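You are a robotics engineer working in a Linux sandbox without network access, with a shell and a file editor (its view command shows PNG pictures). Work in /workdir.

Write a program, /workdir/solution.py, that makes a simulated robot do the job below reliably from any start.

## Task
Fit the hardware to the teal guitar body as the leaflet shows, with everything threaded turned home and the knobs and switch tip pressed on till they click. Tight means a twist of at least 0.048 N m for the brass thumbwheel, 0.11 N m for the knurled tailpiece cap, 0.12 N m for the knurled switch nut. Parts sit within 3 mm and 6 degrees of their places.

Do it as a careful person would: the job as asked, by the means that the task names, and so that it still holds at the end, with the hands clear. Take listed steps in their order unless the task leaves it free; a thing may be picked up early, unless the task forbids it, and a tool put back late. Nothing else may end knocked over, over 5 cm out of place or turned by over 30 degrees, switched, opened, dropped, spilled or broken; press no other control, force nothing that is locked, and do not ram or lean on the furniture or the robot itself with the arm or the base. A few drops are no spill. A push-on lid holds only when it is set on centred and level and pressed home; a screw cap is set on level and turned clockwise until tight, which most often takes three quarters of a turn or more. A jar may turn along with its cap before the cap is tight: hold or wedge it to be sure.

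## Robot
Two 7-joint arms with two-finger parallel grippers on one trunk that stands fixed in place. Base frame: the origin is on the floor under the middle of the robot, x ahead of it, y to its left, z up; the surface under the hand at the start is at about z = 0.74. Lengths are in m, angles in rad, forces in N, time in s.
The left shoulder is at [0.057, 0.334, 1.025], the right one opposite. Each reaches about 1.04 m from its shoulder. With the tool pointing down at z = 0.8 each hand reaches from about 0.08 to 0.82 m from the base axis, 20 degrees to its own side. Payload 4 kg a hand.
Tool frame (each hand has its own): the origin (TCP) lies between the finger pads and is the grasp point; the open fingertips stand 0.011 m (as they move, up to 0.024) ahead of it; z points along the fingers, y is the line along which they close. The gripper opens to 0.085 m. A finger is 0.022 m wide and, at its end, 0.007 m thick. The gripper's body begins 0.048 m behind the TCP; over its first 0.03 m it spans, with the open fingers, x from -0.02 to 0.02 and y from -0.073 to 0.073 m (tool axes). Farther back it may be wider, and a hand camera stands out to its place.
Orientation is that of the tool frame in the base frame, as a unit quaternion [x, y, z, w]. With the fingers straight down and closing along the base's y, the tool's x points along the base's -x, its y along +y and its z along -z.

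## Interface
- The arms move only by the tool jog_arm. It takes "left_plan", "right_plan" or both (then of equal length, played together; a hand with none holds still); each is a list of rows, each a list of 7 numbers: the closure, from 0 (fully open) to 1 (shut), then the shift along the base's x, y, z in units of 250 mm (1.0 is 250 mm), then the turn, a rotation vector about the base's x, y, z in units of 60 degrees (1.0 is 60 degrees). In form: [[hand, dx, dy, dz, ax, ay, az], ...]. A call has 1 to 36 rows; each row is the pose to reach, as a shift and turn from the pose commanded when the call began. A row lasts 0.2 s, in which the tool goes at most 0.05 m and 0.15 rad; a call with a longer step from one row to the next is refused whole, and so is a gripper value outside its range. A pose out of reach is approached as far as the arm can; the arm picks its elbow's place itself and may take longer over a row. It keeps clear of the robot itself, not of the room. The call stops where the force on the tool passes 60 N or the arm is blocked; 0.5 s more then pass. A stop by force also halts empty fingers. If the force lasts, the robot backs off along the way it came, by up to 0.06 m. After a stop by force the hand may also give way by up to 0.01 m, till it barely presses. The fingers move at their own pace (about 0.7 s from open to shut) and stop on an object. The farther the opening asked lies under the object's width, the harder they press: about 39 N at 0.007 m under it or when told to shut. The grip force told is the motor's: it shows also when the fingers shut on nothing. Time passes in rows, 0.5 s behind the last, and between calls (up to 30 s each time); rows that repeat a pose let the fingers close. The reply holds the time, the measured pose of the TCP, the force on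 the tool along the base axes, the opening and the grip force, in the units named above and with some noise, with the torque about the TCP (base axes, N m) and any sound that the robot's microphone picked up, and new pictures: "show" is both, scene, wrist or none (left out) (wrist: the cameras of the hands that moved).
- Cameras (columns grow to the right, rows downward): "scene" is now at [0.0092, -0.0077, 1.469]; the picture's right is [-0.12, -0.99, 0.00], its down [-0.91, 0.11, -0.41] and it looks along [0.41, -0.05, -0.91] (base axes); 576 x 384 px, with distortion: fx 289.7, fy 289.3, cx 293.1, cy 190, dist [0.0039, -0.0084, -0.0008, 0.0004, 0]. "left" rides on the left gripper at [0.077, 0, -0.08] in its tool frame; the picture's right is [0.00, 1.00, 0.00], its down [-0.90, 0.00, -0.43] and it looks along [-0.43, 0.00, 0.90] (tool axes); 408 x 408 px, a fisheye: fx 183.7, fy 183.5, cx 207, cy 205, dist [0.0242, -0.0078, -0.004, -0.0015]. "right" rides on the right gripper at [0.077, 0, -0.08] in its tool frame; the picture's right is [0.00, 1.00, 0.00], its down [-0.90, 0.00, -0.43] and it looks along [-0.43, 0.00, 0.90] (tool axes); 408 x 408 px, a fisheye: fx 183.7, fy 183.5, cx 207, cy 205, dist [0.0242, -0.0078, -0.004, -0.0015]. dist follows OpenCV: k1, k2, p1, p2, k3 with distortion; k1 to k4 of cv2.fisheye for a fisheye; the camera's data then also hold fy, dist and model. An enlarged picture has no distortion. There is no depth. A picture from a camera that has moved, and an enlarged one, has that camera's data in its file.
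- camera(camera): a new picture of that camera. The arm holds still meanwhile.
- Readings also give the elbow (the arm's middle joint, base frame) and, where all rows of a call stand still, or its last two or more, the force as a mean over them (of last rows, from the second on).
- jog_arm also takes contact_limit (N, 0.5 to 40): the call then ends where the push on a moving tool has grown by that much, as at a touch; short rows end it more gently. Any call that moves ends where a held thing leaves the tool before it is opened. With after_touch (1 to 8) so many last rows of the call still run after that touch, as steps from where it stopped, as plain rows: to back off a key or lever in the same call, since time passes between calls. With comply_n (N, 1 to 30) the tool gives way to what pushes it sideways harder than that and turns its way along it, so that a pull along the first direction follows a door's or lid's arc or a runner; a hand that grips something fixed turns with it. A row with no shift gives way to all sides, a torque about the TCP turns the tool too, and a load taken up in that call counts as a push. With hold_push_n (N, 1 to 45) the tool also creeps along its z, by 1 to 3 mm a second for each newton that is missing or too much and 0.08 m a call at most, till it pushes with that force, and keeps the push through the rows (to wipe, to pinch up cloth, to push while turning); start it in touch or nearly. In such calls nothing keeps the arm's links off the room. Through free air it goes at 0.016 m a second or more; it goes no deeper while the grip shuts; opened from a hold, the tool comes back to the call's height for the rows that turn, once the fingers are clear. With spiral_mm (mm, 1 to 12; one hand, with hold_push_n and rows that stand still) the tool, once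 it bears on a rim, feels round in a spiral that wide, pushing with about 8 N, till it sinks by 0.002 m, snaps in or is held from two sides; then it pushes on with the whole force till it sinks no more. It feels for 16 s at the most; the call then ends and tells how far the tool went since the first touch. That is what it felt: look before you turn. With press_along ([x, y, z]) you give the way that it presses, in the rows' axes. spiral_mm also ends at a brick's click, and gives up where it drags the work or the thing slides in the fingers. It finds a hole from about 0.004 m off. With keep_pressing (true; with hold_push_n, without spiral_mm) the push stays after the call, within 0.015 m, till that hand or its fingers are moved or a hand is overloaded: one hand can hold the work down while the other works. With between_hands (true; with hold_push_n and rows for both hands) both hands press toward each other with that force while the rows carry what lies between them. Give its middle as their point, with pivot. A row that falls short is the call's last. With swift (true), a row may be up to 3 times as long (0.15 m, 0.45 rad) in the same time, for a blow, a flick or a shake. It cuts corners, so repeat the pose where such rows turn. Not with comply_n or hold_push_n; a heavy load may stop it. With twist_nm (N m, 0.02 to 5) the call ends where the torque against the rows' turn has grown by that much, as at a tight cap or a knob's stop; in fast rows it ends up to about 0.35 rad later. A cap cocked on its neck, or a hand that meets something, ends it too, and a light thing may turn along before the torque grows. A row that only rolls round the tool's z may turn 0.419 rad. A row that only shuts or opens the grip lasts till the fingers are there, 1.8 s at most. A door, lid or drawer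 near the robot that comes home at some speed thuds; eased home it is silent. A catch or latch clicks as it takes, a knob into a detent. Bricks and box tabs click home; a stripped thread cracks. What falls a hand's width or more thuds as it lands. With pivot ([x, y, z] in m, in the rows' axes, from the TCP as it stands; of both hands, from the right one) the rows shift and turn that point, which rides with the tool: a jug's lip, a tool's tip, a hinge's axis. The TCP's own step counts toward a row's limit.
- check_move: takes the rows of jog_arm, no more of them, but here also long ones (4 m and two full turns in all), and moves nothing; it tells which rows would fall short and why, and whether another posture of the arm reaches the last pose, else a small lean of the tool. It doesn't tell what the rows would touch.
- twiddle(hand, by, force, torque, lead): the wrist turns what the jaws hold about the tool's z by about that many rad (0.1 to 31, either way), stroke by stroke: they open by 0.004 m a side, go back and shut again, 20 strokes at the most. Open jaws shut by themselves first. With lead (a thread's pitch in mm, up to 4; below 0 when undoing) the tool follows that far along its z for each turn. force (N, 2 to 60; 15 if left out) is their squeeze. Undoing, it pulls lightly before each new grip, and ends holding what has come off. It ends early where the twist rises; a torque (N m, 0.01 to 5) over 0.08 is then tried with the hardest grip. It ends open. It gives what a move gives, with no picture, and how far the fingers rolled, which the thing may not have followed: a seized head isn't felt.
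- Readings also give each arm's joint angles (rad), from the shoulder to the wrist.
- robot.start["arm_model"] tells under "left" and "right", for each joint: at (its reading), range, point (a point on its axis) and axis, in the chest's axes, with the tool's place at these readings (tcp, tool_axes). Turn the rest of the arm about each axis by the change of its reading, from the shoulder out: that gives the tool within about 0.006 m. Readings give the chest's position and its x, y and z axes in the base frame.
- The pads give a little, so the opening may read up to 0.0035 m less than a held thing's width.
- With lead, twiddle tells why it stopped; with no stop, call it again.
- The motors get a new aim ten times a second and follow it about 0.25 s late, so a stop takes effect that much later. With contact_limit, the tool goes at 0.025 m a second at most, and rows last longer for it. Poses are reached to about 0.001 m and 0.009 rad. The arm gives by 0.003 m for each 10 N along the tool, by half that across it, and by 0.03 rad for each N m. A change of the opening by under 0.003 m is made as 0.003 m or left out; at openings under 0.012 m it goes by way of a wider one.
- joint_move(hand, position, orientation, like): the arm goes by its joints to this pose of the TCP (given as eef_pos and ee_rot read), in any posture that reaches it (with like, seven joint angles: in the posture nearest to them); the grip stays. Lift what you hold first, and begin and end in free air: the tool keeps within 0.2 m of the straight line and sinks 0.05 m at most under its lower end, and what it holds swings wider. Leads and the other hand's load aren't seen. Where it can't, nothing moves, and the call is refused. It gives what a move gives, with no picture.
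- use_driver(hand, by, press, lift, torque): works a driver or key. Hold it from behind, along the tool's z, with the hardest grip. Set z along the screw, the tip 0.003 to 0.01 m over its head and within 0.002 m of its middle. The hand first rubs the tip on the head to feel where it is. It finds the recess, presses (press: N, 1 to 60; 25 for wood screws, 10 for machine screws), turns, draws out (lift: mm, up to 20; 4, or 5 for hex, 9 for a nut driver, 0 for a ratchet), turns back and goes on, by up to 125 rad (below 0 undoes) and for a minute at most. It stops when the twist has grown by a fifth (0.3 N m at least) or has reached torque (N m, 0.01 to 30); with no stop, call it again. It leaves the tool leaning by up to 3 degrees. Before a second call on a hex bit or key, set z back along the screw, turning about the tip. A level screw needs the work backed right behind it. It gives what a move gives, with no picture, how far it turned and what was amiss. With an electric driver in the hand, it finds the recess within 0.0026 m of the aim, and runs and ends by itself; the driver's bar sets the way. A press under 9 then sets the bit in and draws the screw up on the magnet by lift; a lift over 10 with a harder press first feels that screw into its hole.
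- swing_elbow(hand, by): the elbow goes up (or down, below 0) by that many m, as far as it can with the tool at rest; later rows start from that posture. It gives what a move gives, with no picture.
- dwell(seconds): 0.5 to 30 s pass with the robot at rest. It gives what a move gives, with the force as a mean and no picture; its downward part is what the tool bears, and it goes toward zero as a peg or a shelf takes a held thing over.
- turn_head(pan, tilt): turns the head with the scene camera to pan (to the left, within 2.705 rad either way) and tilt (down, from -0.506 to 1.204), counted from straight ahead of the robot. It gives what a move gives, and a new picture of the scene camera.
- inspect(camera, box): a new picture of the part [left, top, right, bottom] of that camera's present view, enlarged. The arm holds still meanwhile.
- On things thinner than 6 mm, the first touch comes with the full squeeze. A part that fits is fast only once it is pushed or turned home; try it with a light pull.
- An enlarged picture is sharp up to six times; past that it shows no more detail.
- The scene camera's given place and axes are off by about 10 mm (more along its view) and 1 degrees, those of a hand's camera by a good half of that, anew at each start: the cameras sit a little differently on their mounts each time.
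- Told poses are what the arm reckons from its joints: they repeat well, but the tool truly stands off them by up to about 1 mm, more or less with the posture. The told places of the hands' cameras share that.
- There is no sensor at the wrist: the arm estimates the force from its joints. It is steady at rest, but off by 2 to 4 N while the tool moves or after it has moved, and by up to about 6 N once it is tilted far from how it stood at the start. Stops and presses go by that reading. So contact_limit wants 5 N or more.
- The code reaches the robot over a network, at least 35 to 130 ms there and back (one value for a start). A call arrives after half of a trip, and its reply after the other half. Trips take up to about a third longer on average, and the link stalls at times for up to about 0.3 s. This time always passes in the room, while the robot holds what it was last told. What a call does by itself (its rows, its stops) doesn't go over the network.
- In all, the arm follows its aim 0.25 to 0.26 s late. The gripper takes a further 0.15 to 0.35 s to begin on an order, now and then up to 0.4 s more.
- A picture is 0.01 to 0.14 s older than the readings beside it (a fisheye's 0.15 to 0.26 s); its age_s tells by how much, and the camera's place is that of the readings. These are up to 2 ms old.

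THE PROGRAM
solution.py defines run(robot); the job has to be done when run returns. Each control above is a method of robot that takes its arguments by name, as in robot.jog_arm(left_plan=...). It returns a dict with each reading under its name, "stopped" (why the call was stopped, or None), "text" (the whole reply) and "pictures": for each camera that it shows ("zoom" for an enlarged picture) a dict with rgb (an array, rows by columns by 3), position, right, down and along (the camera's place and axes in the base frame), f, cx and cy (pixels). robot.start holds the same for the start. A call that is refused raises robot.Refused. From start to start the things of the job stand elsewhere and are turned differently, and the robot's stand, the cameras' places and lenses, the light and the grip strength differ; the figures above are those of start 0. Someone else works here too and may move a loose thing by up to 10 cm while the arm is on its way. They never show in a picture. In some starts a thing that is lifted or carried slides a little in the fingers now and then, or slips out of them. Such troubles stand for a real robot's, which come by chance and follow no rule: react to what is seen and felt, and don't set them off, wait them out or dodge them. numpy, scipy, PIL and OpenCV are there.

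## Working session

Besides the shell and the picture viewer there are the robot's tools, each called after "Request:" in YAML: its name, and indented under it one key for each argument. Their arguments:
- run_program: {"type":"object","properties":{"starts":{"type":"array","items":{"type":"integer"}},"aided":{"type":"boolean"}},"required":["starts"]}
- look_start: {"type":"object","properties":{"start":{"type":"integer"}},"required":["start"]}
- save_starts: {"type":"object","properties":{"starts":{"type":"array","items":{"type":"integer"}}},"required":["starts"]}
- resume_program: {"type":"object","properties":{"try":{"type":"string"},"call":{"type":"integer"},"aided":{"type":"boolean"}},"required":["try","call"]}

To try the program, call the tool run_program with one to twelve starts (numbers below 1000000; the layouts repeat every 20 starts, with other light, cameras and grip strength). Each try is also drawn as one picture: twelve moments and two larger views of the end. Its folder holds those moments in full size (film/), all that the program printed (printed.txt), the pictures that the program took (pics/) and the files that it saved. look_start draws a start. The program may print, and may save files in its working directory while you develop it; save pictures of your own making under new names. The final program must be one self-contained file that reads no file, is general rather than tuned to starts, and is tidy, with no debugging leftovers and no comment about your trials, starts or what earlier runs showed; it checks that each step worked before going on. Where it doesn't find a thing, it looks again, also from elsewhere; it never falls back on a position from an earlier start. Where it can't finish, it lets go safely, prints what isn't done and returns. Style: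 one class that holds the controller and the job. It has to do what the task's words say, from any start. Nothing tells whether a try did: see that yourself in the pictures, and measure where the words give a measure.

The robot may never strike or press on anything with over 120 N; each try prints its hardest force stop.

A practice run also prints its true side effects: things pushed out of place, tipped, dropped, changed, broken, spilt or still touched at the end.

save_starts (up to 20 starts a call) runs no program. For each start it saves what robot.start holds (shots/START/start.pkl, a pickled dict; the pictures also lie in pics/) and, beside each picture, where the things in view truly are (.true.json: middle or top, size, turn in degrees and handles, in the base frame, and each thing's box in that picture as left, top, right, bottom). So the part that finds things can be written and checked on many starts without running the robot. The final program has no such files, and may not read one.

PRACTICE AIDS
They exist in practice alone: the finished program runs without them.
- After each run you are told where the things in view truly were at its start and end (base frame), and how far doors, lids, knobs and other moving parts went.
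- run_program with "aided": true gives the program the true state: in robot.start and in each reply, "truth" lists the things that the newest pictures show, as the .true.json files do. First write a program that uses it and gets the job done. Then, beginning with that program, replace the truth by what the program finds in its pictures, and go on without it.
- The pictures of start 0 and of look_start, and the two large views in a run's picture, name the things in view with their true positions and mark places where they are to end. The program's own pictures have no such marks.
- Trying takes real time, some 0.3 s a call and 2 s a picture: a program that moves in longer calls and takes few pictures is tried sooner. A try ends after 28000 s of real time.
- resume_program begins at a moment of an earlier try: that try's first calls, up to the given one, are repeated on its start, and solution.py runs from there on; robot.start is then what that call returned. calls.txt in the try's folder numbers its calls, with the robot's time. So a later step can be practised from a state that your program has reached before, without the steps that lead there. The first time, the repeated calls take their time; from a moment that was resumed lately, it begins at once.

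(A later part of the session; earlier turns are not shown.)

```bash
    def fit(self, hand, seat):
        """Takes a seat as far on toward done as it goes."""
        while seat.part is None:
            if self.pick(hand, self.next_part(hand, seat.kind)):
                self.insert(hand, seat, self.line_up(hand, seat))
            else:
                self.held[hand].misses += 2 * (self.held[hand].misses > 0)
                self.set_down(hand)
                return
        if not seat.fast:
            (self.press if seat.pressed else self.screw)(hand, seat)
            seat.fast = True
        self.check(hand, seat)
        seat.done = True

    def persist(self, hand, step, done, attempts):
        """Repeats a step till it is done, recovering from each setback."""
        shaken = False
        for _ in range(attempts):
            try:
                if shaken:
                    self.recover(hand)
                shaken = False
                self.take_turn(hand)
                step()
            except Setback as setback:
                print(f"Setback: {setback}.")
                self.note("SETBACK", setback)
                shaken = True
            if not shaken and done():
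                return True
        return False

    def get_ready(self, hand):
        if hand == HANDS[0]:
            self.find_body(hand)
        self.calibrate(hand)
        if not self.fixtures:
            self.station(hand, (*(self.body[:2, 3] + (40, 0)), self.table + 380), lean=-0.8)
            self.fixtures += find_leaflet(self.look(hand), self.body, self.table)
        self.take_stock(hand)

    def work(self):
        for hand in HANDS:
            if not self.persist(hand, lambda: self.get_ready(hand), lambda: True, 3):
                return
        for seat in self.seats:
            hand = seat.kind.hand
            self.note("=====", seat.kind.name, self.seats.index(seat))
            if not self.persist(hand, lambda: self.fit(hand, seat), lambda: seat.done, 8):
                self.persist(hand, lambda: self.recover(hand), lambda: True, 2)

    def finish(self):
        """Takes both hands clear and tells what is left undone."""
        for hand in sorted(self.working):
            self.persist(hand, lambda: self.park(hand), lambda: True, 3)
        undone = [seat.kind.name for seat in self.seats if not seat.done]
        print("Not done: " + ", ".join(undone) + "." if undone else "All parts are fitted.")
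E
cat > src/end.py <<'E'


def run(robot):
    job = GuitarJob(robot)
    job.work()
    job.finish()
E
cat > devtail.py <<'E'


import pickle, time, traceback
np.set_printoptions(precision=2, suppress=True, linewidth=220)
LOG = open('log.txt', 'w'); T0 = time.time(); SHOWN = []; CALLS = [0]
def pack(v): return {k: (vars(x) if k == 'lens' else x) for k, x in vars(v).items() if k not in ('image', 'field')}
def _note(self, *words):
    text = ' '.join(f'{w:.2f}' if isinstance(w, float) else f'{w[0]:.2f} {w[1]}' if isinstance(w, tuple) and len(w) == 2 and isinstance(w[1], np.ndarray) else str(w) for w in words)
    print(f"[{self.state['time']:.0f}s {time.time() - T0:.0f}r #{CALLS[0]}]", text, file=LOG, flush=True)
def _show(self, tag, views, items):
    ims = []
    for v in views:
        im = np.ascontiguousarray(cv2.resize(v.rgb[:, :, ::-1], (408, 408)))
        for sol, T in items:
            for u in project(v.lens, apply(inverse(v.camera) @ T, sight(v, sol, T, step=2.0).points)) * 408 / np.array(v.lens.size):
                if abs(u).max() < 1e4: cv2.circle(im, (int(u[0] * 8), int(u[1] * 8)), 4, (255, 0, 255), -1, cv2.LINE_AA, 3)
        ims.append(im)
    name = f"{len(SHOWN):03d}_{tag}"; SHOWN.append(name)
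    cv2.imwrite(name + '.jpg', np.hstack(ims), [1, 88])
    pickle.dump(dict(views=[{**pack(v), 'rgb': cv2.imencode('.jpg', v.rgb, [1, 97, cv2.IMWRITE_JPEG_SAMPLING_FACTOR, cv2.IMWRITE_JPEG_SAMPLING_FACTOR_444])[1]} for v in views], poses=[T for _, T in items], job=snapshot(self)), open(name + '.pkl', 'wb'))
    self.note('  ->', name)
def snapshot(j):
    P = {id(p): i for i, p in enumerate(j.parts)}
    return dict(correction=j.correction, bias=j.bias, aim=j.aim, closure=j.closure, table=j.table, body=j.body, boards=j.boards, fixtures=j.fixtures, working=j.working,
        held={h: P.get(id(p)) for h, p in j.held.items()}, parts=[{k: v for k, v in vars(p).items() if k != 'kind'} for p in j.parts],
        seats=[(P.get(id(s.part)), s.fast, s.done) for s in j.seats], calls=CALLS[0], time=j.state['time'], mirages=[(k.name, s) for k, s in j.mirages])
def restore(j, d):
    for k in ('correction', 'bias', 'aim', 'closure', 'table', 'body', 'boards', 'fixtures', 'working'): setattr(j, k, d[k])
    for p, v in zip(j.parts, d['parts']): vars(p).update(v)
    j.held = {h: None if i is None else j.parts[i] for h, i in d['held'].items()}
    for s, (i, fast, done) in zip(j.seats, d['seats']): s.part, s.fast, s.done = None if i is None else j.parts[i], fast, done
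    return j
def _reply(self, name):
    lines = [l for l in self.state['text'].split('chest axes')[-1].split('\n')[1:] if l and 'head pan' not in l and "force on the tool changed" not in l]
    if lines: self.note('   ', name, lines)
_call = GuitarJob.call
def _counted(self, name, **a):
    r = _call(self, name, **a); CALLS[0] += 1; return r
GuitarJob.note, GuitarJob.show, GuitarJob.note_reply, GuitarJob.call = _note, _show, _reply, _counted
E
cat > build.sh <<'E'
#!/bin/bash
# build.sh [extra files appended after devtail]  |  build.sh final
cd /workdir
F="src/core.py src/shapes.py src/fit.py src/find.py src/motion.py src/see.py src/grasp.py src/job.py"
if [ "$1" = final ]; then cat $F src/end.py | grep -v -E '^\s*self\.(note|show|note_reply)\(' > solution.py; else cat $F devtail.py "${@:-src/end.py}" > solution.py; fi
python3 -m py_compile solution.py
E
./build.sh; sed -n 36,110p src/see.py
```

```text
    def views_round(self, hand, points, yaw, margin=8.0):
        """Enlarged views of some points from two places, the tool pointing down with that yaw."""
        middle, views = (points.min(axis=0) + points.max(axis=0)) / 2, []
        for offset in ((-28, 50, 190), (12, -50, 190)):
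            self.station(hand, middle + apply(spin(z=yaw), offset), yaw)
            views.append(self.look(hand, points, margin))
        return views

    def glimpse_body(self, view):
        """Lays the body's outline over what is teal in a wide picture: its pose and how well it fits."""
        cell, camera = 4.0, view.camera
        x, y = np.meshgrid(np.arange(100, 1000, cell), np.arange(-600, 600, cell), indexing="ij")
        pixels = project(view.lens, apply(inverse(camera), np.dstack([x, y, np.full(x.shape, self.table + 38)])))
        r, g, b = (sample(view.image, pixels) + 3).transpose(2, 0, 1)
        teal = np.clip((g / r - 1.15) / 0.25, 0, 1) * (b < 1.2 * g) * in_frame(view.lens, pixels)
        best = 0.0, None
        for yaw in np.radians(np.arange(0, 360, 3)):
            corners = apply(spin(z=yaw), np.c_[OUTLINE, 0 * OUTLINE[:, 0]])[:, 1::-1] / cell + 65
            shape = cv2.fillPoly(np.zeros((131, 131), np.float32), [np.int32(corners * 16)], 1.0, shift=4)
            template = (2 * shape - cv2.dilate(shape, np.ones((11, 11), np.uint8))) / shape.sum()
            match = cv2.filter2D(teal.astype(np.float32), -1, template, borderType=cv2.BORDER_CONSTANT)
            i = np.unravel_index(match.argmax(), match.shape)
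            if match[i] > best[0]:
                best = match[i], shift(x[i], y[i], self.table + BODY_HEIGHT) @ spin(z=yaw)
        return best

    def find_body(self, hand):
        for eye in ((480, 40, 1150), (420, 200, 1180), (420, -120, 1180), (620, 40, 1180)):
            self.station(hand, eye)
            share, T = self.glimpse_body(self.look(hand))
            if share > 0.55:
                return self.move_body(T)
        raise Setback("the guitar body wasn't found")

    def calibrate(self, hand):
        """Finds how the camera truly sits on the hand, from its own fingers and from the body's fittings."""
        fingers, views = [], []
        stops = (((55, -60, 230), 0.0, 85), ((110, 110, 290), 0.0, 50), ((-20, 50, 200), -0.9 * SIDE[hand], 16))
        for i, (eye, yaw, width) in enumerate(stops):
            self.open_to(hand, width)
            self.station(hand, apply(self.body, eye), yaw)
            self.rest(1.0)
            points, tangents = finger_edges(self.width(hand))
            view = self.look(hand, apply(self.tool(hand), points), 12)
            fingers.append(Record(view=view, points=points, tangents=tangents, chain=["camera", inverse(CAMERA_MOUNT)]))
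            for x, y, half in ((0, -105, 72), (-40, 5, 72), (-45, 122, 82)):
                views.append((self.look(hand, apply(self.body, (x, y, 0)), half), f"stop {i}"))
        priors = {"camera": (np.eye(4), [8] * 3 + [0.012] * 3)}
        found = {"camera": best_move(fingers, {"camera": np.eye(4)}, "camera", [np.eye(4)], lattice(15, 15, 18, 1.5), 1.0)}
        found = adjust(fingers, found, priors, (2, 1.5, 1, 0.7, 0.5))
        self.correction[hand] = found["camera"]

        def sightings():
            for view, _ in views:
                view.camera = view.told @ inverse(found["camera"])
            seen = [sight(view, BODY, found["body"], step=2.0) for view, _ in views]
            for s, (view, stop) in zip(seen, views):
                s.chain = ["camera", inverse(view.told), stop, "body"]
            return seen

        found.update({stop: np.eye(4) for _, stop in views}, body=self.body)
        turns = [spin(z=a) for a in np.radians(np.arange(-4.5, 4.6, 1.5))]
        found["body"] = best_move(sightings(), found, "body", turns, lattice(15, 15, 6, 3.0), 2.0)
        priors["body"] = (found["body"], [5, 5, 5, 1e-4, 1e-4, 0.05])
        found = adjust(fingers + sightings(), found, priors, (5, 4, 3, 2, 2, 1.5))
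        priors.update({stop: (np.eye(4), [0.1] * 3 + [1e-6] * 3) for _, stop in views})
        seen = sightings()
        found = adjust(fingers + seen, found, priors, (1.5, 1, 0.7, 0.5, 0.5))
        self.note("calibrated", hand, twist_of(found["camera"]) * [1, 1, 1, 200, 200, 200], twist_of(found["body"]), support(fingers, found), support(seen, found), [found[f"stop {i}"][:3, 3] for i in range(3)])
        if min(support(fingers, found), support(seen, found)) < 0.35:
            raise Setback(f"the {hand} camera couldn't be calibrated")
        self.correction[hand], self.body = found["camera"], found["body"]
        self.table = self.body[2, 3] - BODY_HEIGHT

    def move_body(self, T):
```

```bash
cd /workdir; ls; wc -l src/*.py *.py; cat build.sh; cat src/core.py src/shapes.py
```

```text
__pycache__
build.sh
dev.py
devbase.py
devtail.py
exp1.py
exp2.py
exp3.py
exp4.py
exp5.py
exp6.py
found
lib0.py
m_body.py
m_body2.py
m_body3.py
m_fing.py
m_outline.py
m_parts.py
m_posts.py
m_shapes2.py
mock0.py
mont.py
offl.py
old
par0.pkl
par1.pkl
par2.pkl
par3.pkl
pics
runs
seed.py
shots
solution.py
src
start0
strips.py
t_col.py
t_crop.py
t_find.py
t_leaf.py
t_ortho.py
truth.pkl
   237 src/core.py
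     6 src/end.py
   253 src/find.py
   145 src/fit.py
   140 src/grasp.py
   268 src/job.py
   306 src/motion.py
   226 src/see.py
   157 src/shapes.py
    71 dev.py
    51 devbase.py
    39 devtail.py
    31 exp1.py
    12 exp2.py
    13 exp3.py
    27 exp4.py
    39 exp5.py
    72 exp6.py
    17 lib0.py
    42 m_body.py
    24 m_body2.py
    17 m_body3.py
    41 m_fing.py
    23 m_outline.py
    48 m_parts.py
    31 m_posts.py
    45 m_shapes2.py
    35 mock0.py
    11 mont.py
    46 offl.py
    21 seed.py
  1777 solution.py
     7 strips.py
     6 t_col.py
    19 t_crop.py
    23 t_find.py
    13 t_leaf.py
    12 t_ortho.py
  4351 total
#!/bin/bash
# build.sh [extra files appended after devtail]  |  build.sh final
cd /workdir
F="src/core.py src/shapes.py src/fit.py src/find.py src/motion.py src/see.py src/grasp.py src/job.py"
if [ "$1" = final ]; then cat $F src/end.py | grep -v -E '^\s*self\.(note|show|note_reply)\(' > solution.py; else cat $F devtail.py "${@:-src/end.py}" > solution.py; fi
python3 -m py_compile solution.py
import itertools
import math

import cv2
import numpy as np
from scipy.spatial.transform import Rotation


class Record:
    def __init__(self, **fields):
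        vars(self).update(fields)


# ---------------------------------------------------------------- poses (4x4, mm and rad)

UP = np.array([0.0, 0.0, 1.0])


def pose(p=(0, 0, 0), turn=(0, 0, 0)):
    T = np.eye(4)
    T[:3, :3] = cv2.Rodrigues(np.array(turn, float))[0]
    T[:3, 3] = p
    return T


def shift(x=0.0, y=0.0, z=0.0):
    return pose((x, y, z))


def spin(x=0.0, y=0.0, z=0.0):
    return pose(turn=(x, y, z))


def inverse(T):
    out = np.eye(4)
    out[:3, :3] = T[:3, :3].T
    out[:3, 3] = -T[:3, :3].T @ T[:3, 3]
    return out


def apply(T, points):
    return np.asarray(points, float) @ T[:3, :3].T + T[:3, 3]


def turn_of(T):
    return Rotation.from_matrix(T[:3, :3]).as_rotvec()


def twist_of(T):
    return np.r_[T[:3, 3], turn_of(T)]


def placed(T, p):
    out = T.copy()
    out[:3, 3] = p
    return out


def between(A, B, share):
    return placed(pose(turn=share * turn_of(B @ inverse(A))) @ A, A[:3, 3] + share * (B[:3, 3] - A[:3, 3]))


def heading(v):
    return math.atan2(v[1], v[0])


def wrap(angle, period=2 * math.pi):
    return (angle + period / 2) % period - period / 2


def norm(v):
    return float(np.linalg.norm(v))


# ---------------------------------------------------------------- solids and their edges

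def solid(profile, at=(0, 0), core=(0, 0), hollow=False, rims=None, sides=True, knurled=False):
    """A rectangle of half sizes `core`, widened by the radii of `profile`: (radius, height) pairs.

    `rims` lists the profile's corners that show as edges even inside its outline (all of them if left out).
    """
    profile = np.array(profile, float)
    return Record(at=np.array(at, float), core=np.array(core, float), r=profile[:, 0], z=profile[:, 1],
                  hollow=hollow, rims=range(len(profile)) if rims is None else rims, sides=sides, knurled=knurled)


def inside(solids, points, margin=0.0):
    """Which points lie in the solids grown by `margin`; hollow ones cut into those before them."""
    x, y, z = points[..., 0], points[..., 1], points[..., 2]
    hit = np.zeros(x.shape, bool)
    for s in solids:
        grow = -margin if s.hollow else margin
        ends = abs(margin) if s.hollow and margin < 0 else grow
        dx, dy = np.abs(x - s.at[0]) - s.core[0], np.abs(y - s.at[1]) - s.core[1]
        out = np.hypot(np.maximum(dx, 0), np.maximum(dy, 0)) + np.minimum(np.maximum(dx, dy), 0)
        here = (z >= s.z[0] - ends) & (z <= s.z[-1] + ends) & (out <= np.interp(z, s.z, s.r) + grow)
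        hit = hit & ~here if s.hollow else hit | here
    return hit


def rim_samples(s, k, step):
    """Points and tangents round the k-th corner of a solid's profile."""
    r, (a, b) = s.r[k], s.core
    count = max(int(r * math.pi / 2 / step + 0.5), 0 if a or b else 3)
    points, tangents = [], []
    for q, (sx, sy) in enumerate(((1, 1), (-1, 1), (-1, -1), (1, -1))):
        t = (q + (np.arange(count) + 0.5) / max(count, 1)) * math.pi / 2
        points.append(np.c_[sx * a + r * np.cos(t), sy * b + r * np.sin(t)])
        tangents.append(np.c_[-np.sin(t), np.cos(t)])
        half = b if q % 2 else a
        n = int(2 * half / step + 0.5)
        t = ((np.arange(n) + 0.5) / max(n, 1) * 2 - 1) * half
        edge = np.full(n, sx * (a + r) if q % 2 else sy * (b + r))
        points.append(np.c_[edge, t] if q % 2 else np.c_[t, edge])
        tangents.append(np.tile((0.0, 1.0) if q % 2 else (1.0, 0.0), (n, 1)))
    points, tangents = np.vstack(points) + s.at, np.vstack(tangents)
    return np.c_[points, np.full(len(points), s.z[k])], np.c_[tangents, np.zeros(len(points))]


def side_samples(s, eye, step):
    """Points and tangents along the two outlines that a solid's wall shows from `eye`."""
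    points, tangents = [np.zeros((0, 3))], [np.zeros((0, 3))]
    for r0, z0, r1, z1 in zip(s.r, s.z, s.r[1:], s.z[1:]):
        n = int((z1 - z0) / step + 0.3)
        for sign in (1, -1) if n else ():
            corner = s.at
            for _ in range(2):
                d = eye[:2] - corner
                cos = (r0 + (r1 - r0) / (z1 - z0) * (eye[2] - z0)) / max(norm(d), 1e-6)
                angle = heading(d) + sign * math.acos(min(1.0, max(-1.0, cos)))
                out = np.array([math.cos(angle), math.sin(angle)])
                corner = s.at + np.sign(out) * s.core
            if abs(cos) < 0.9:
                a, b = np.r_[corner + r0 * out, z0], np.r_[corner + r1 * out, z1]
                points.append(a + np.outer((np.arange(n) + 0.5) / n, b - a))
                tangents.append(np.tile((b - a) / norm(b - a), (n, 1)))
    return np.vstack(points), np.vstack(tangents)


def horizon_samples(s, k, eye, step):
    """The stretch of a rim that lies on the solid's outline as seen from `eye`."""
    points, tangents = rim_samples(s, k, step)
    ray = eye - points
    out = ray[:, 0] * tangents[:, 1] - ray[:, 1] * tangents[:, 0]
    r, z = np.r_[-1, s.r, -1], np.r_[s.z[0], s.z, s.z[-1]]
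    below, above = (out * (z[i + 1] - z[i]) > ray[:, 2] * (r[i + 1] - r[i]) for i in (k, k + 1))
    return points[below != above], tangents[below != above]


def knurl_samples(s, eye, step):
    """A few of the ridges on a knurled wall that faces `eye`."""
    angles = heading(eye) + np.array([-0.7, -0.25, 0.25, 0.7] if math.hypot(*eye[:2]) > 1.3 * abs(eye[2]) else [])
    points = [(s.r[0] * math.cos(a), s.r[0] * math.sin(a), z) for a in angles for z in np.arange(s.z[0] + 2, s.z[-1] - 1, step)]
    return np.reshape(points, (-1, 3)), np.tile(UP, (len(points), 1))


def all_edges(solids, eye, step):
    pieces = [rim_samples(s, k, step) for s in solids for k in s.rims]
    for s in solids:
        if s.sides and not s.hollow:
            pieces += [horizon_samples(s, k, eye, step) for k in range(len(s.z)) if k not in s.rims]
            pieces += [side_samples(s, eye, step)] + ([knurl_samples(s, eye, step)] if s.knurled else [])
    return np.vstack([p for p, _ in pieces]), np.vstack([t for _, t in pieces])


def hidden(solids, points, eye, margin=-0.15):
    """Which points have one of the solids between them and `eye`."""
    ray = eye - points
    ray /= np.linalg.norm(ray, axis=1, keepdims=True)
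    steps = np.r_[0.6, np.arange(1.2, 20, 1.4), np.geomspace(21, 110, 8)]
    return inside(solids, points[:, None] + ray[:, None] * steps[:, None], margin).any(axis=1)


# ---------------------------------------------------------------- pictures

def camera_pose(picture):
    axes = np.column_stack([picture[k] for k in ("right", "down", "along")])
    u, _, vt = np.linalg.svd(axes)
    T = np.eye(4)
    T[:3, :3], T[:3, 3] = u @ vt, 1000 * np.array(picture["position"])
    return T


def project(lens, points):
    """Pixels of points given in the camera's frame."""
    x, y, z = points[..., 0], points[..., 1], points[..., 2]
    if lens.dist is None:
        scale = 1 / np.maximum(z, 1.0)
    else:
        r = np.maximum(np.hypot(x, y), 1e-9)
        t = np.arctan2(r, z)
        scale = t * (1 + sum(k * t ** (2 * i + 2) for i, k in enumerate(lens.dist))) / r
    return np.stack([lens.cx + lens.fx * x * scale, lens.cy + lens.fy * y * scale], axis=-1)


def lens_of(picture):
    fisheye = picture.get("model") == "fisheye"
    return Record(fx=picture["f"], fy=picture.get("fy", picture["f"]), cx=picture["cx"], cy=picture["cy"],
                  dist=list(picture["dist"]) if fisheye else None, size=picture["rgb"].shape[1::-1])


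def prepare(rgb):
    """The picture smoothed and brought to a common brightness, and the gradient that its grain gives."""
    image = cv2.GaussianBlur(rgb.astype(np.float32), (0, 0), 0.8)
    image *= 130 / max(float(np.percentile(image.max(axis=2), 60)), 60.0)
    slope = np.linalg.norm(image[1:-1, 2:] - image[1:-1, :-2], axis=2) / 2
    return image, float(np.percentile(slope, 40))


def sample(image, pixels):
    flat = pixels.reshape(len(pixels), -1, 2).astype(np.float32)
    values = cv2.remap(image, flat, None, cv2.INTER_LINEAR, borderMode=cv2.BORDER_REPLICATE)
    return values.reshape(pixels.shape[:-1] + image.shape[2:])


def in_frame(lens, pixels, border=2):
    return ((pixels >= border) & (pixels <= np.array(lens.size) - 1 - border)).all(axis=-1)


def edge_strength(view, pixels, normals, reach):
    """How clearly (0 to 1) an edge crosses each normal at every whole pixel within `reach`."""
    along = normals[:, ::-1] * (1, -1)
    across = np.arange(-reach - 2, reach + 3)
    taps = np.linspace(-2.4, 2.4, 5)
    grid = (pixels[:, None, None] + across[:, None, None] * normals[:, None, None]
            + taps[:, None] * along[:, None, None])
    colours = sample(view.image, grid)
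    slope = (colours[:, 2:] - colours[:, :-2]) / 2
    level = np.linalg.norm(slope.mean(axis=2), axis=-1)
    aslant = np.linalg.norm(colours[:, 1:-1, -1] - colours[:, 1:-1, 0], axis=-1) / 4.8
    peak = (level[:, 1:-1] >= level[:, :-2]) & (level[:, 1:-1] > level[:, 2:])
    bend = np.minimum(level[:, :-2] - 2 * level[:, 1:-1] + level[:, 2:], -1e-6)
    offset = across[2:-2] + np.clip((level[:, :-2] - level[:, 2:]) / (2 * bend), -0.5, 0.5)
    clear = np.maximum(level - 0.7 * aslant - 0.6 * view.grain, 0)[:, 1:-1]
    return peak * clear / (clear + 2.0 + view.grain), offset


# ---------------------------------------------------------------- what the things look like (mm)

def block(a, b, corner, z0, z1, **options):
    return solid([(corner, z0), (corner, z1)], core=(a - corner, b - corner), **options)


def drum(r, z0, z1, **options):
    return solid([(r, z0), (r, z1)], **options)


def pin(r, z0, z1, at):
    return solid([(r, z0), (r, z1 - 1), (r - 1, z1)], at=at, rims=[1, 2])


def poles(r, z):
    return [drum(r, z - 0.1, z, at=(10.2 * i - 25.5, y), rims=[1], sides=False) for i in range(6) for y in (9.5, -9.5)]


def kind(name, hand, solids, half, height, tone, wall, span, bite, rests=(0,), rights=30, flips=False, bonus=0.0):
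    """A sort of part: z is its way up, x its length; `flips` if it is the same upside down.

    The pads take it by a `wall` (from and to which height), `span` apart and best `bite` deep. It `rests` at some
    tilts, and let go at a tilt under `rights` it stands up. `bonus` favours it over plainer shapes in a search.
    """
    return Record(name=name, hand=hand, solids=solids, half=half, height=height, tone=tone, wall=wall, span=span, bite=bite,
                  rests=rests, rights=rights, flips=flips, bonus=bonus, round=half[0] == half[1])


TIPPED = 30
TONES = {"grey": ((0.28, 0.6), (0.85, 1.12), (0.75, 1.15)), "metal": ((0.22, 2), (0.75, 1.15), (0.42, 1.2)),
         "silver": ((0.45, 2), (0.75, 1.15), (0.42, 1.2)), "black": ((0, 0.27), (0.75, 1.2), (0.55, 1.3)),
         "cream": ((0.35, 2), (0.8, 1.08), (0.5, 0.92)), "brass": ((0.35, 2), (0.7, 1.05), (0.25, 0.8)),
         "amber": ((0.35, 2), (0.4, 0.78), (0, 0.27))}
PAD = kind("foam pad", "right", [block(32.9, 16.8, 0.5, 0, 11.8)], (33, 17), 12, "grey", (0, 11.8), 33.6, 6.8, rights=45, flips=True)
SILVER = kind("silver pickup", "right", [block(34.7, 18.8, 3, 0, 27.5)] + poles(2.45, 27.7),
              (35, 19), 28, "silver", (0, 27.5), 37.6, 9, rights=40, bonus=0.15)
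BLACK = kind("black pickup", "right", [block(34.9, 18.9, 3, 0, 24.1)]
             + [block(34.9, 9.15, 9.15, 24.1, 27.3, at=(0, y), rims=[1]) for y in (9.5, -9.5)] + poles(2.35, 27.8),
             (35, 19), 28, "black", (0, 24.1), 37.8, 6.1, rights=40, bonus=0.1)
RING = kind("pickup ring", "right", [block(43.8, 23.3, 3, 0, 8.9), block(35.7, 19.7, 2, 0, 8.9, hollow=True)],
            (44, 23.5), 9, "cream", (0, 8.9), 46.6, 7.4, rights=50, flips=True, bonus=0.15)
WHEEL = kind("thumbwheel", "left", [drum(8.8, 0, 5), drum(2.65, 0, 5, hollow=True)],
             (9, 9), 5, "brass", (0, 5), 17.6, 5.5, rights=45, flips=True)
BRIDGE = kind("saddle bridge", "left", [block(43.8, 6.75, 0.3, 0, 8.8)] + [drum(3.15, 0, 8.8, at=(x, 0), hollow=True) for x in (37, -37)],
              (44, 7), 10, "metal", (0, 8.8), 13.5, 7.3, (0, 90), rights=42)
BAR = kind("tailpiece", "left", [block(50.7, 8.85, 0.3, 0, 13.7)] + [drum(4.6, 0, 13.7, at=(x, 0), hollow=True) for x in (41, -41)],
           (51, 9), 14, "metal", (0, 13.7), 17.7, 11.7, (0, 90), rights=42, flips=True)
CAP = kind("tailpiece cap", "left", [drum(7.85, 0, 13.8, knurled=True), drum(4.1, 0, 10, hollow=True, rims=[0])],
           (8, 8), 14, "metal", (0, 13.8), 15.7, 11.8, (0, TIPPED, 90, 180))
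JACK = kind("jack plate", "left", [solid([(8.1, 0), (9.6, 1.3), (9.6, 19.5)], rims=[1]),
                                   solid([(16, 19.5), (16, 20.3), (15, 21.6)], rims=[2]), drum(7.5, 21.6, 24.1),
                                   drum(4.6, 24.1, 25.4, rims=[1]), drum(3.2, 10, 25.4, hollow=True, rims=[1])],
            (16, 16), 25.4, "metal", (19.5, 21), 32, 4, (0, 71), rights=12, bonus=0.15)
WASHER = kind("switch washer", "right", [drum(15, 0, 2), drum(6.4, 0, 2, hollow=True)],
              (15, 15), 2, "cream", (0, 2), 30, 4.5, rights=50, flips=True)
NUT = kind("switch nut", "right", [drum(9.7, 0, 6), drum(6.3, 0, 6, hollow=True)],
           (10, 10), 6, "metal", (0, 6), 19.4, 5.8, rights=45, flips=True)
KNOB = [solid([(11.3, 0), (11.9, 0.6), (11.55, 14), (10.2, 16.2)], rims=[0, 3]), drum(5.8, 16.2, 16.6, rims=[1], sides=False),
        drum(3.1, 0, 12, hollow=True, rims=[0])]
AMBER, VOLUME = (kind(tone + " knob", "left", KNOB, (11.8, 11.8), 16.6, tone, (0.6, 14), 23.5, 11, (0, TIPPED, 90, 180), 35, bonus=0.08)
                 for tone in ("amber", "black"))
TIP = kind("switch tip", "right", [solid([(3.8, 0), (5, 4.2), (5, 13.9), (3.8, 17.2)], rims=[0, 3]), drum(2.1, 0, 10, hollow=True, rims=[0])],
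           (5, 5), 17.2, "cream", (4.2, 13.9), 10, 9.9, (0, 90, 180), rights=11)

# The body's frame lies in its face: x across, y toward the tail.
BODY_HEIGHT = 44.0
CAVITY_DEPTH = 26.0
BRIDGE_CAVITY, NECK_CAVITY = (0, 29.3), (0, -56.7)
POSTS, STUDS = [(37, 81.3), (-37, 81.3)], [(41, 129.3), (-41, 129.3)]
POTS = [(-114, 133.3), (-118, 85.3), (-104, 38.3), (-90, -8.7)]
SWITCH, JACK_HOLE = (-92, -60.7), (-72, 173.3)
FITTINGS = (
    [s for at in POSTS for s in (drum(5.2, 0, 2.5, at=at, rims=[1], sides=False), pin(2.45, 2.5, 19, at))]
    + [s for at in STUDS for s in (drum(7, 0, 3, at=at, rims=[1], sides=False), pin(3.95, 3, 25, at))]
    + [s for at in POTS for s in (drum(5.5, 0, 2, at=at, rims=[], sides=False), pin(2.95, 2, 16, at))]
    + [solid([(5.95, 0), (5.95, 7.2), (5.3, 7.9)], at=SWITCH, rims=[0, 2]), drum(3.4, 7.9, 13.4, at=SWITCH, rims=[1]),
       pin(1.95, 13.4, 26, SWITCH)])
RECESSES = (
    [block(36, 20, 3, -CAVITY_DEPTH, 0, at=at, hollow=True, rims=[1]) for at in (BRIDGE_CAVITY, NECK_CAVITY)]
    + [block(28, 37, 3, -15.7, 0, at=(0, -135), hollow=True, rims=[]),
       drum(10.3, -25, 0, at=JACK_HOLE, hollow=True, rims=[1])]
    + [drum(2.1, -15.8, -15.7, at=(x, y), hollow=True, rims=[1]) for x in (18, -18) for y in (-110.7, -152.7)])
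BODY = [block(110, 190, 1, -BODY_HEIGHT, 0, rims=[], sides=False)] + RECESSES + FITTINGS
OUTLINE = np.array([
    (-86, 206), (-118, 186), (-138, 166), (-153, 136), (-158, 105), (-154, 71), (-132, 6), (-126, -48), (-131, -119),
    (-124, -148), (-112, -158), (-100, -156), (-74, -128), (-62, -125), (-48, -131), (-40, -146), (-34, -171), (33, -172),
    (43, -156), (58, -160), (69, -172), (78, -200), (92, -219), (108, -212), (119, -198), (128, -170), (128, -142),
    (110, -70), (108, -44), (114, -16), (144, 39), (156, 74), (158, 112), (148, 148), (120, 182), (88, 204), (44, 216),
    (0, 220), (-55, 214)], float)

BOARD_HEIGHT, STAND_HEIGHT = 8.0, 7.0
BOARD = [block(160, 100, 0.5, 0, BOARD_HEIGHT, rims=[1], sides=False)]
LEAFLET = [block(153, 211, 0.5, -3, 0, at=(153, 0), rims=[1], sides=False)]
LEAFLET_LEAN = spin(y=-math.pi / 3)
RAG_HEIGHT = 130.0
CAMERA_BOX = (30, -25, -130), (105, 25, -68)


def tip_reach(width):
    """How far the fingertips stand ahead of the TCP."""
    return math.sqrt(59.2 ** 2 - (width / 2 - 4.9) ** 2) - 33.4


def gripper_boxes(width):
    """The hand as boxes in the tool's frame: their low and high corners."""
    y, z = width / 2, tip_reach(width)
    half = [((-11, y, z - 37.5), (11, y + 6.7, z)), ((-7, y + 6, z - 38), (7, y + 11, z - 3)),
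            ((-7, y + 6, z - 38), (7, y + 15, z - 9)), ((-14, y + 1, z - 60), (14, y + 19, z - 36)),
            ((-20, y + 1, -60), (20, y + 33, z - 42)), ((-20, 0, -90), (20, max(y + 33, 64), -48))]
    boxes = half + [((lo[0], -hi[1], lo[2]), (hi[0], -lo[1], hi[2])) for lo, hi in half]
    return np.array(boxes + [((-40, -44, -200), (40, 44, -80))], float)


def finger_edges(width):
    """Points and tangents on the edges of the pads that a hand's own camera sees."""
    tip = tip_reach(width)
    back, lines = tip - 37.5, []
    for side in (1, -1):
        face, seam, outer = (side * (width / 2 + y) for y in (0.05, 1.65, 6.65))
        lines += [((11, seam, back), (11, seam, tip - 5), 14), ((11, outer, back), (11, outer, tip - 5), 14),
                  ((-11, face, back), (-11, face, tip - 5), 14), ((11, face, back), (11, outer, back), 6),
                  ((-6, face, tip), (6, face, tip), 8), ((9.6, face, tip - 1.4), (9.6, outer, tip - 1.4), 6),
                  ((-11, face, back), (-11, seam, back), 2), ((11, face, back), (-11, face, back), 8)]
    points = np.vstack([a + np.outer((np.arange(n) + 0.5) / n, np.subtract(b, a)) for a, b, n in lines])
    tangents = np.vstack([np.tile(np.subtract(b, a) / norm(np.subtract(b, a)), (n, 1)) for a, b, n in lines])
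    return points, tangents


def gripper_skin(width):
    """Points all over the hand and its camera, in the tool's frame."""
    points = []
    for low, high in [*gripper_boxes(width), CAMERA_BOX]:
        counts = np.ceil(np.subtract(high, low) / (4 if high[2] > -10 else 9)).astype(int) + 1
        grid = np.stack(np.meshgrid(*map(np.linspace, low, high, counts)), axis=-1).reshape(-1, 3)
        points.append(grid[((grid == low) | (grid == high)).any(axis=1)])
    return np.vstack(points)


def seat(kind, at, home, entry, rest=None, tips=None, twist=None):
    """A part's place on the body, with the heights of its foot: `home`, at the `entry`, and at `rest` when only laid on.

    One that doesn't get home by itself is pressed on, or turned with the fingertips at `tips` up to a `twist` (N m).
    """
    return Record(kind=kind, pose=shift(*at, home), entry=entry, rest=home if rest is None else rest, tips=tips, twist=twist,
                  pressed=rest is not None and twist is None, part=None, fast=False, done=False)


def leaflet_steps():
    return ([seat(PAD, at, -CAVITY_DEPTH, 0) for at in (BRIDGE_CAVITY, NECK_CAVITY)]
            + [seat(BLACK, BRIDGE_CAVITY, -14, 0), seat(SILVER, NECK_CAVITY, -14, 0)]
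            + [seat(RING, at, 0, 13) for at in (BRIDGE_CAVITY, NECK_CAVITY)]
            + [seat(WHEEL, at, 3, 19, 6.7, 2.5, 0.09) for at in POSTS]
            + [seat(BAR, (0, STUDS[0][1]), 3, 25), seat(BRIDGE, (0, POSTS[0][1]), 8, 19)]
            + [seat(CAP, at, 17.3, 25, 22.7, 19.5, 0.15) for at in STUDS]
            + [seat(JACK, JACK_HOLE, -19.5, 0), seat(WASHER, SWITCH, 0, 8), seat(NUT, SWITCH, 2, 8, 7.4, 3.8, 0.165)]
            + [seat(kind, at, 3.2, 16, 4.3) for kind, at in zip((AMBER, AMBER, VOLUME, VOLUME), POTS)]
            + [seat(TIP, SWITCH, 14.2, 26, 21.5)])
```

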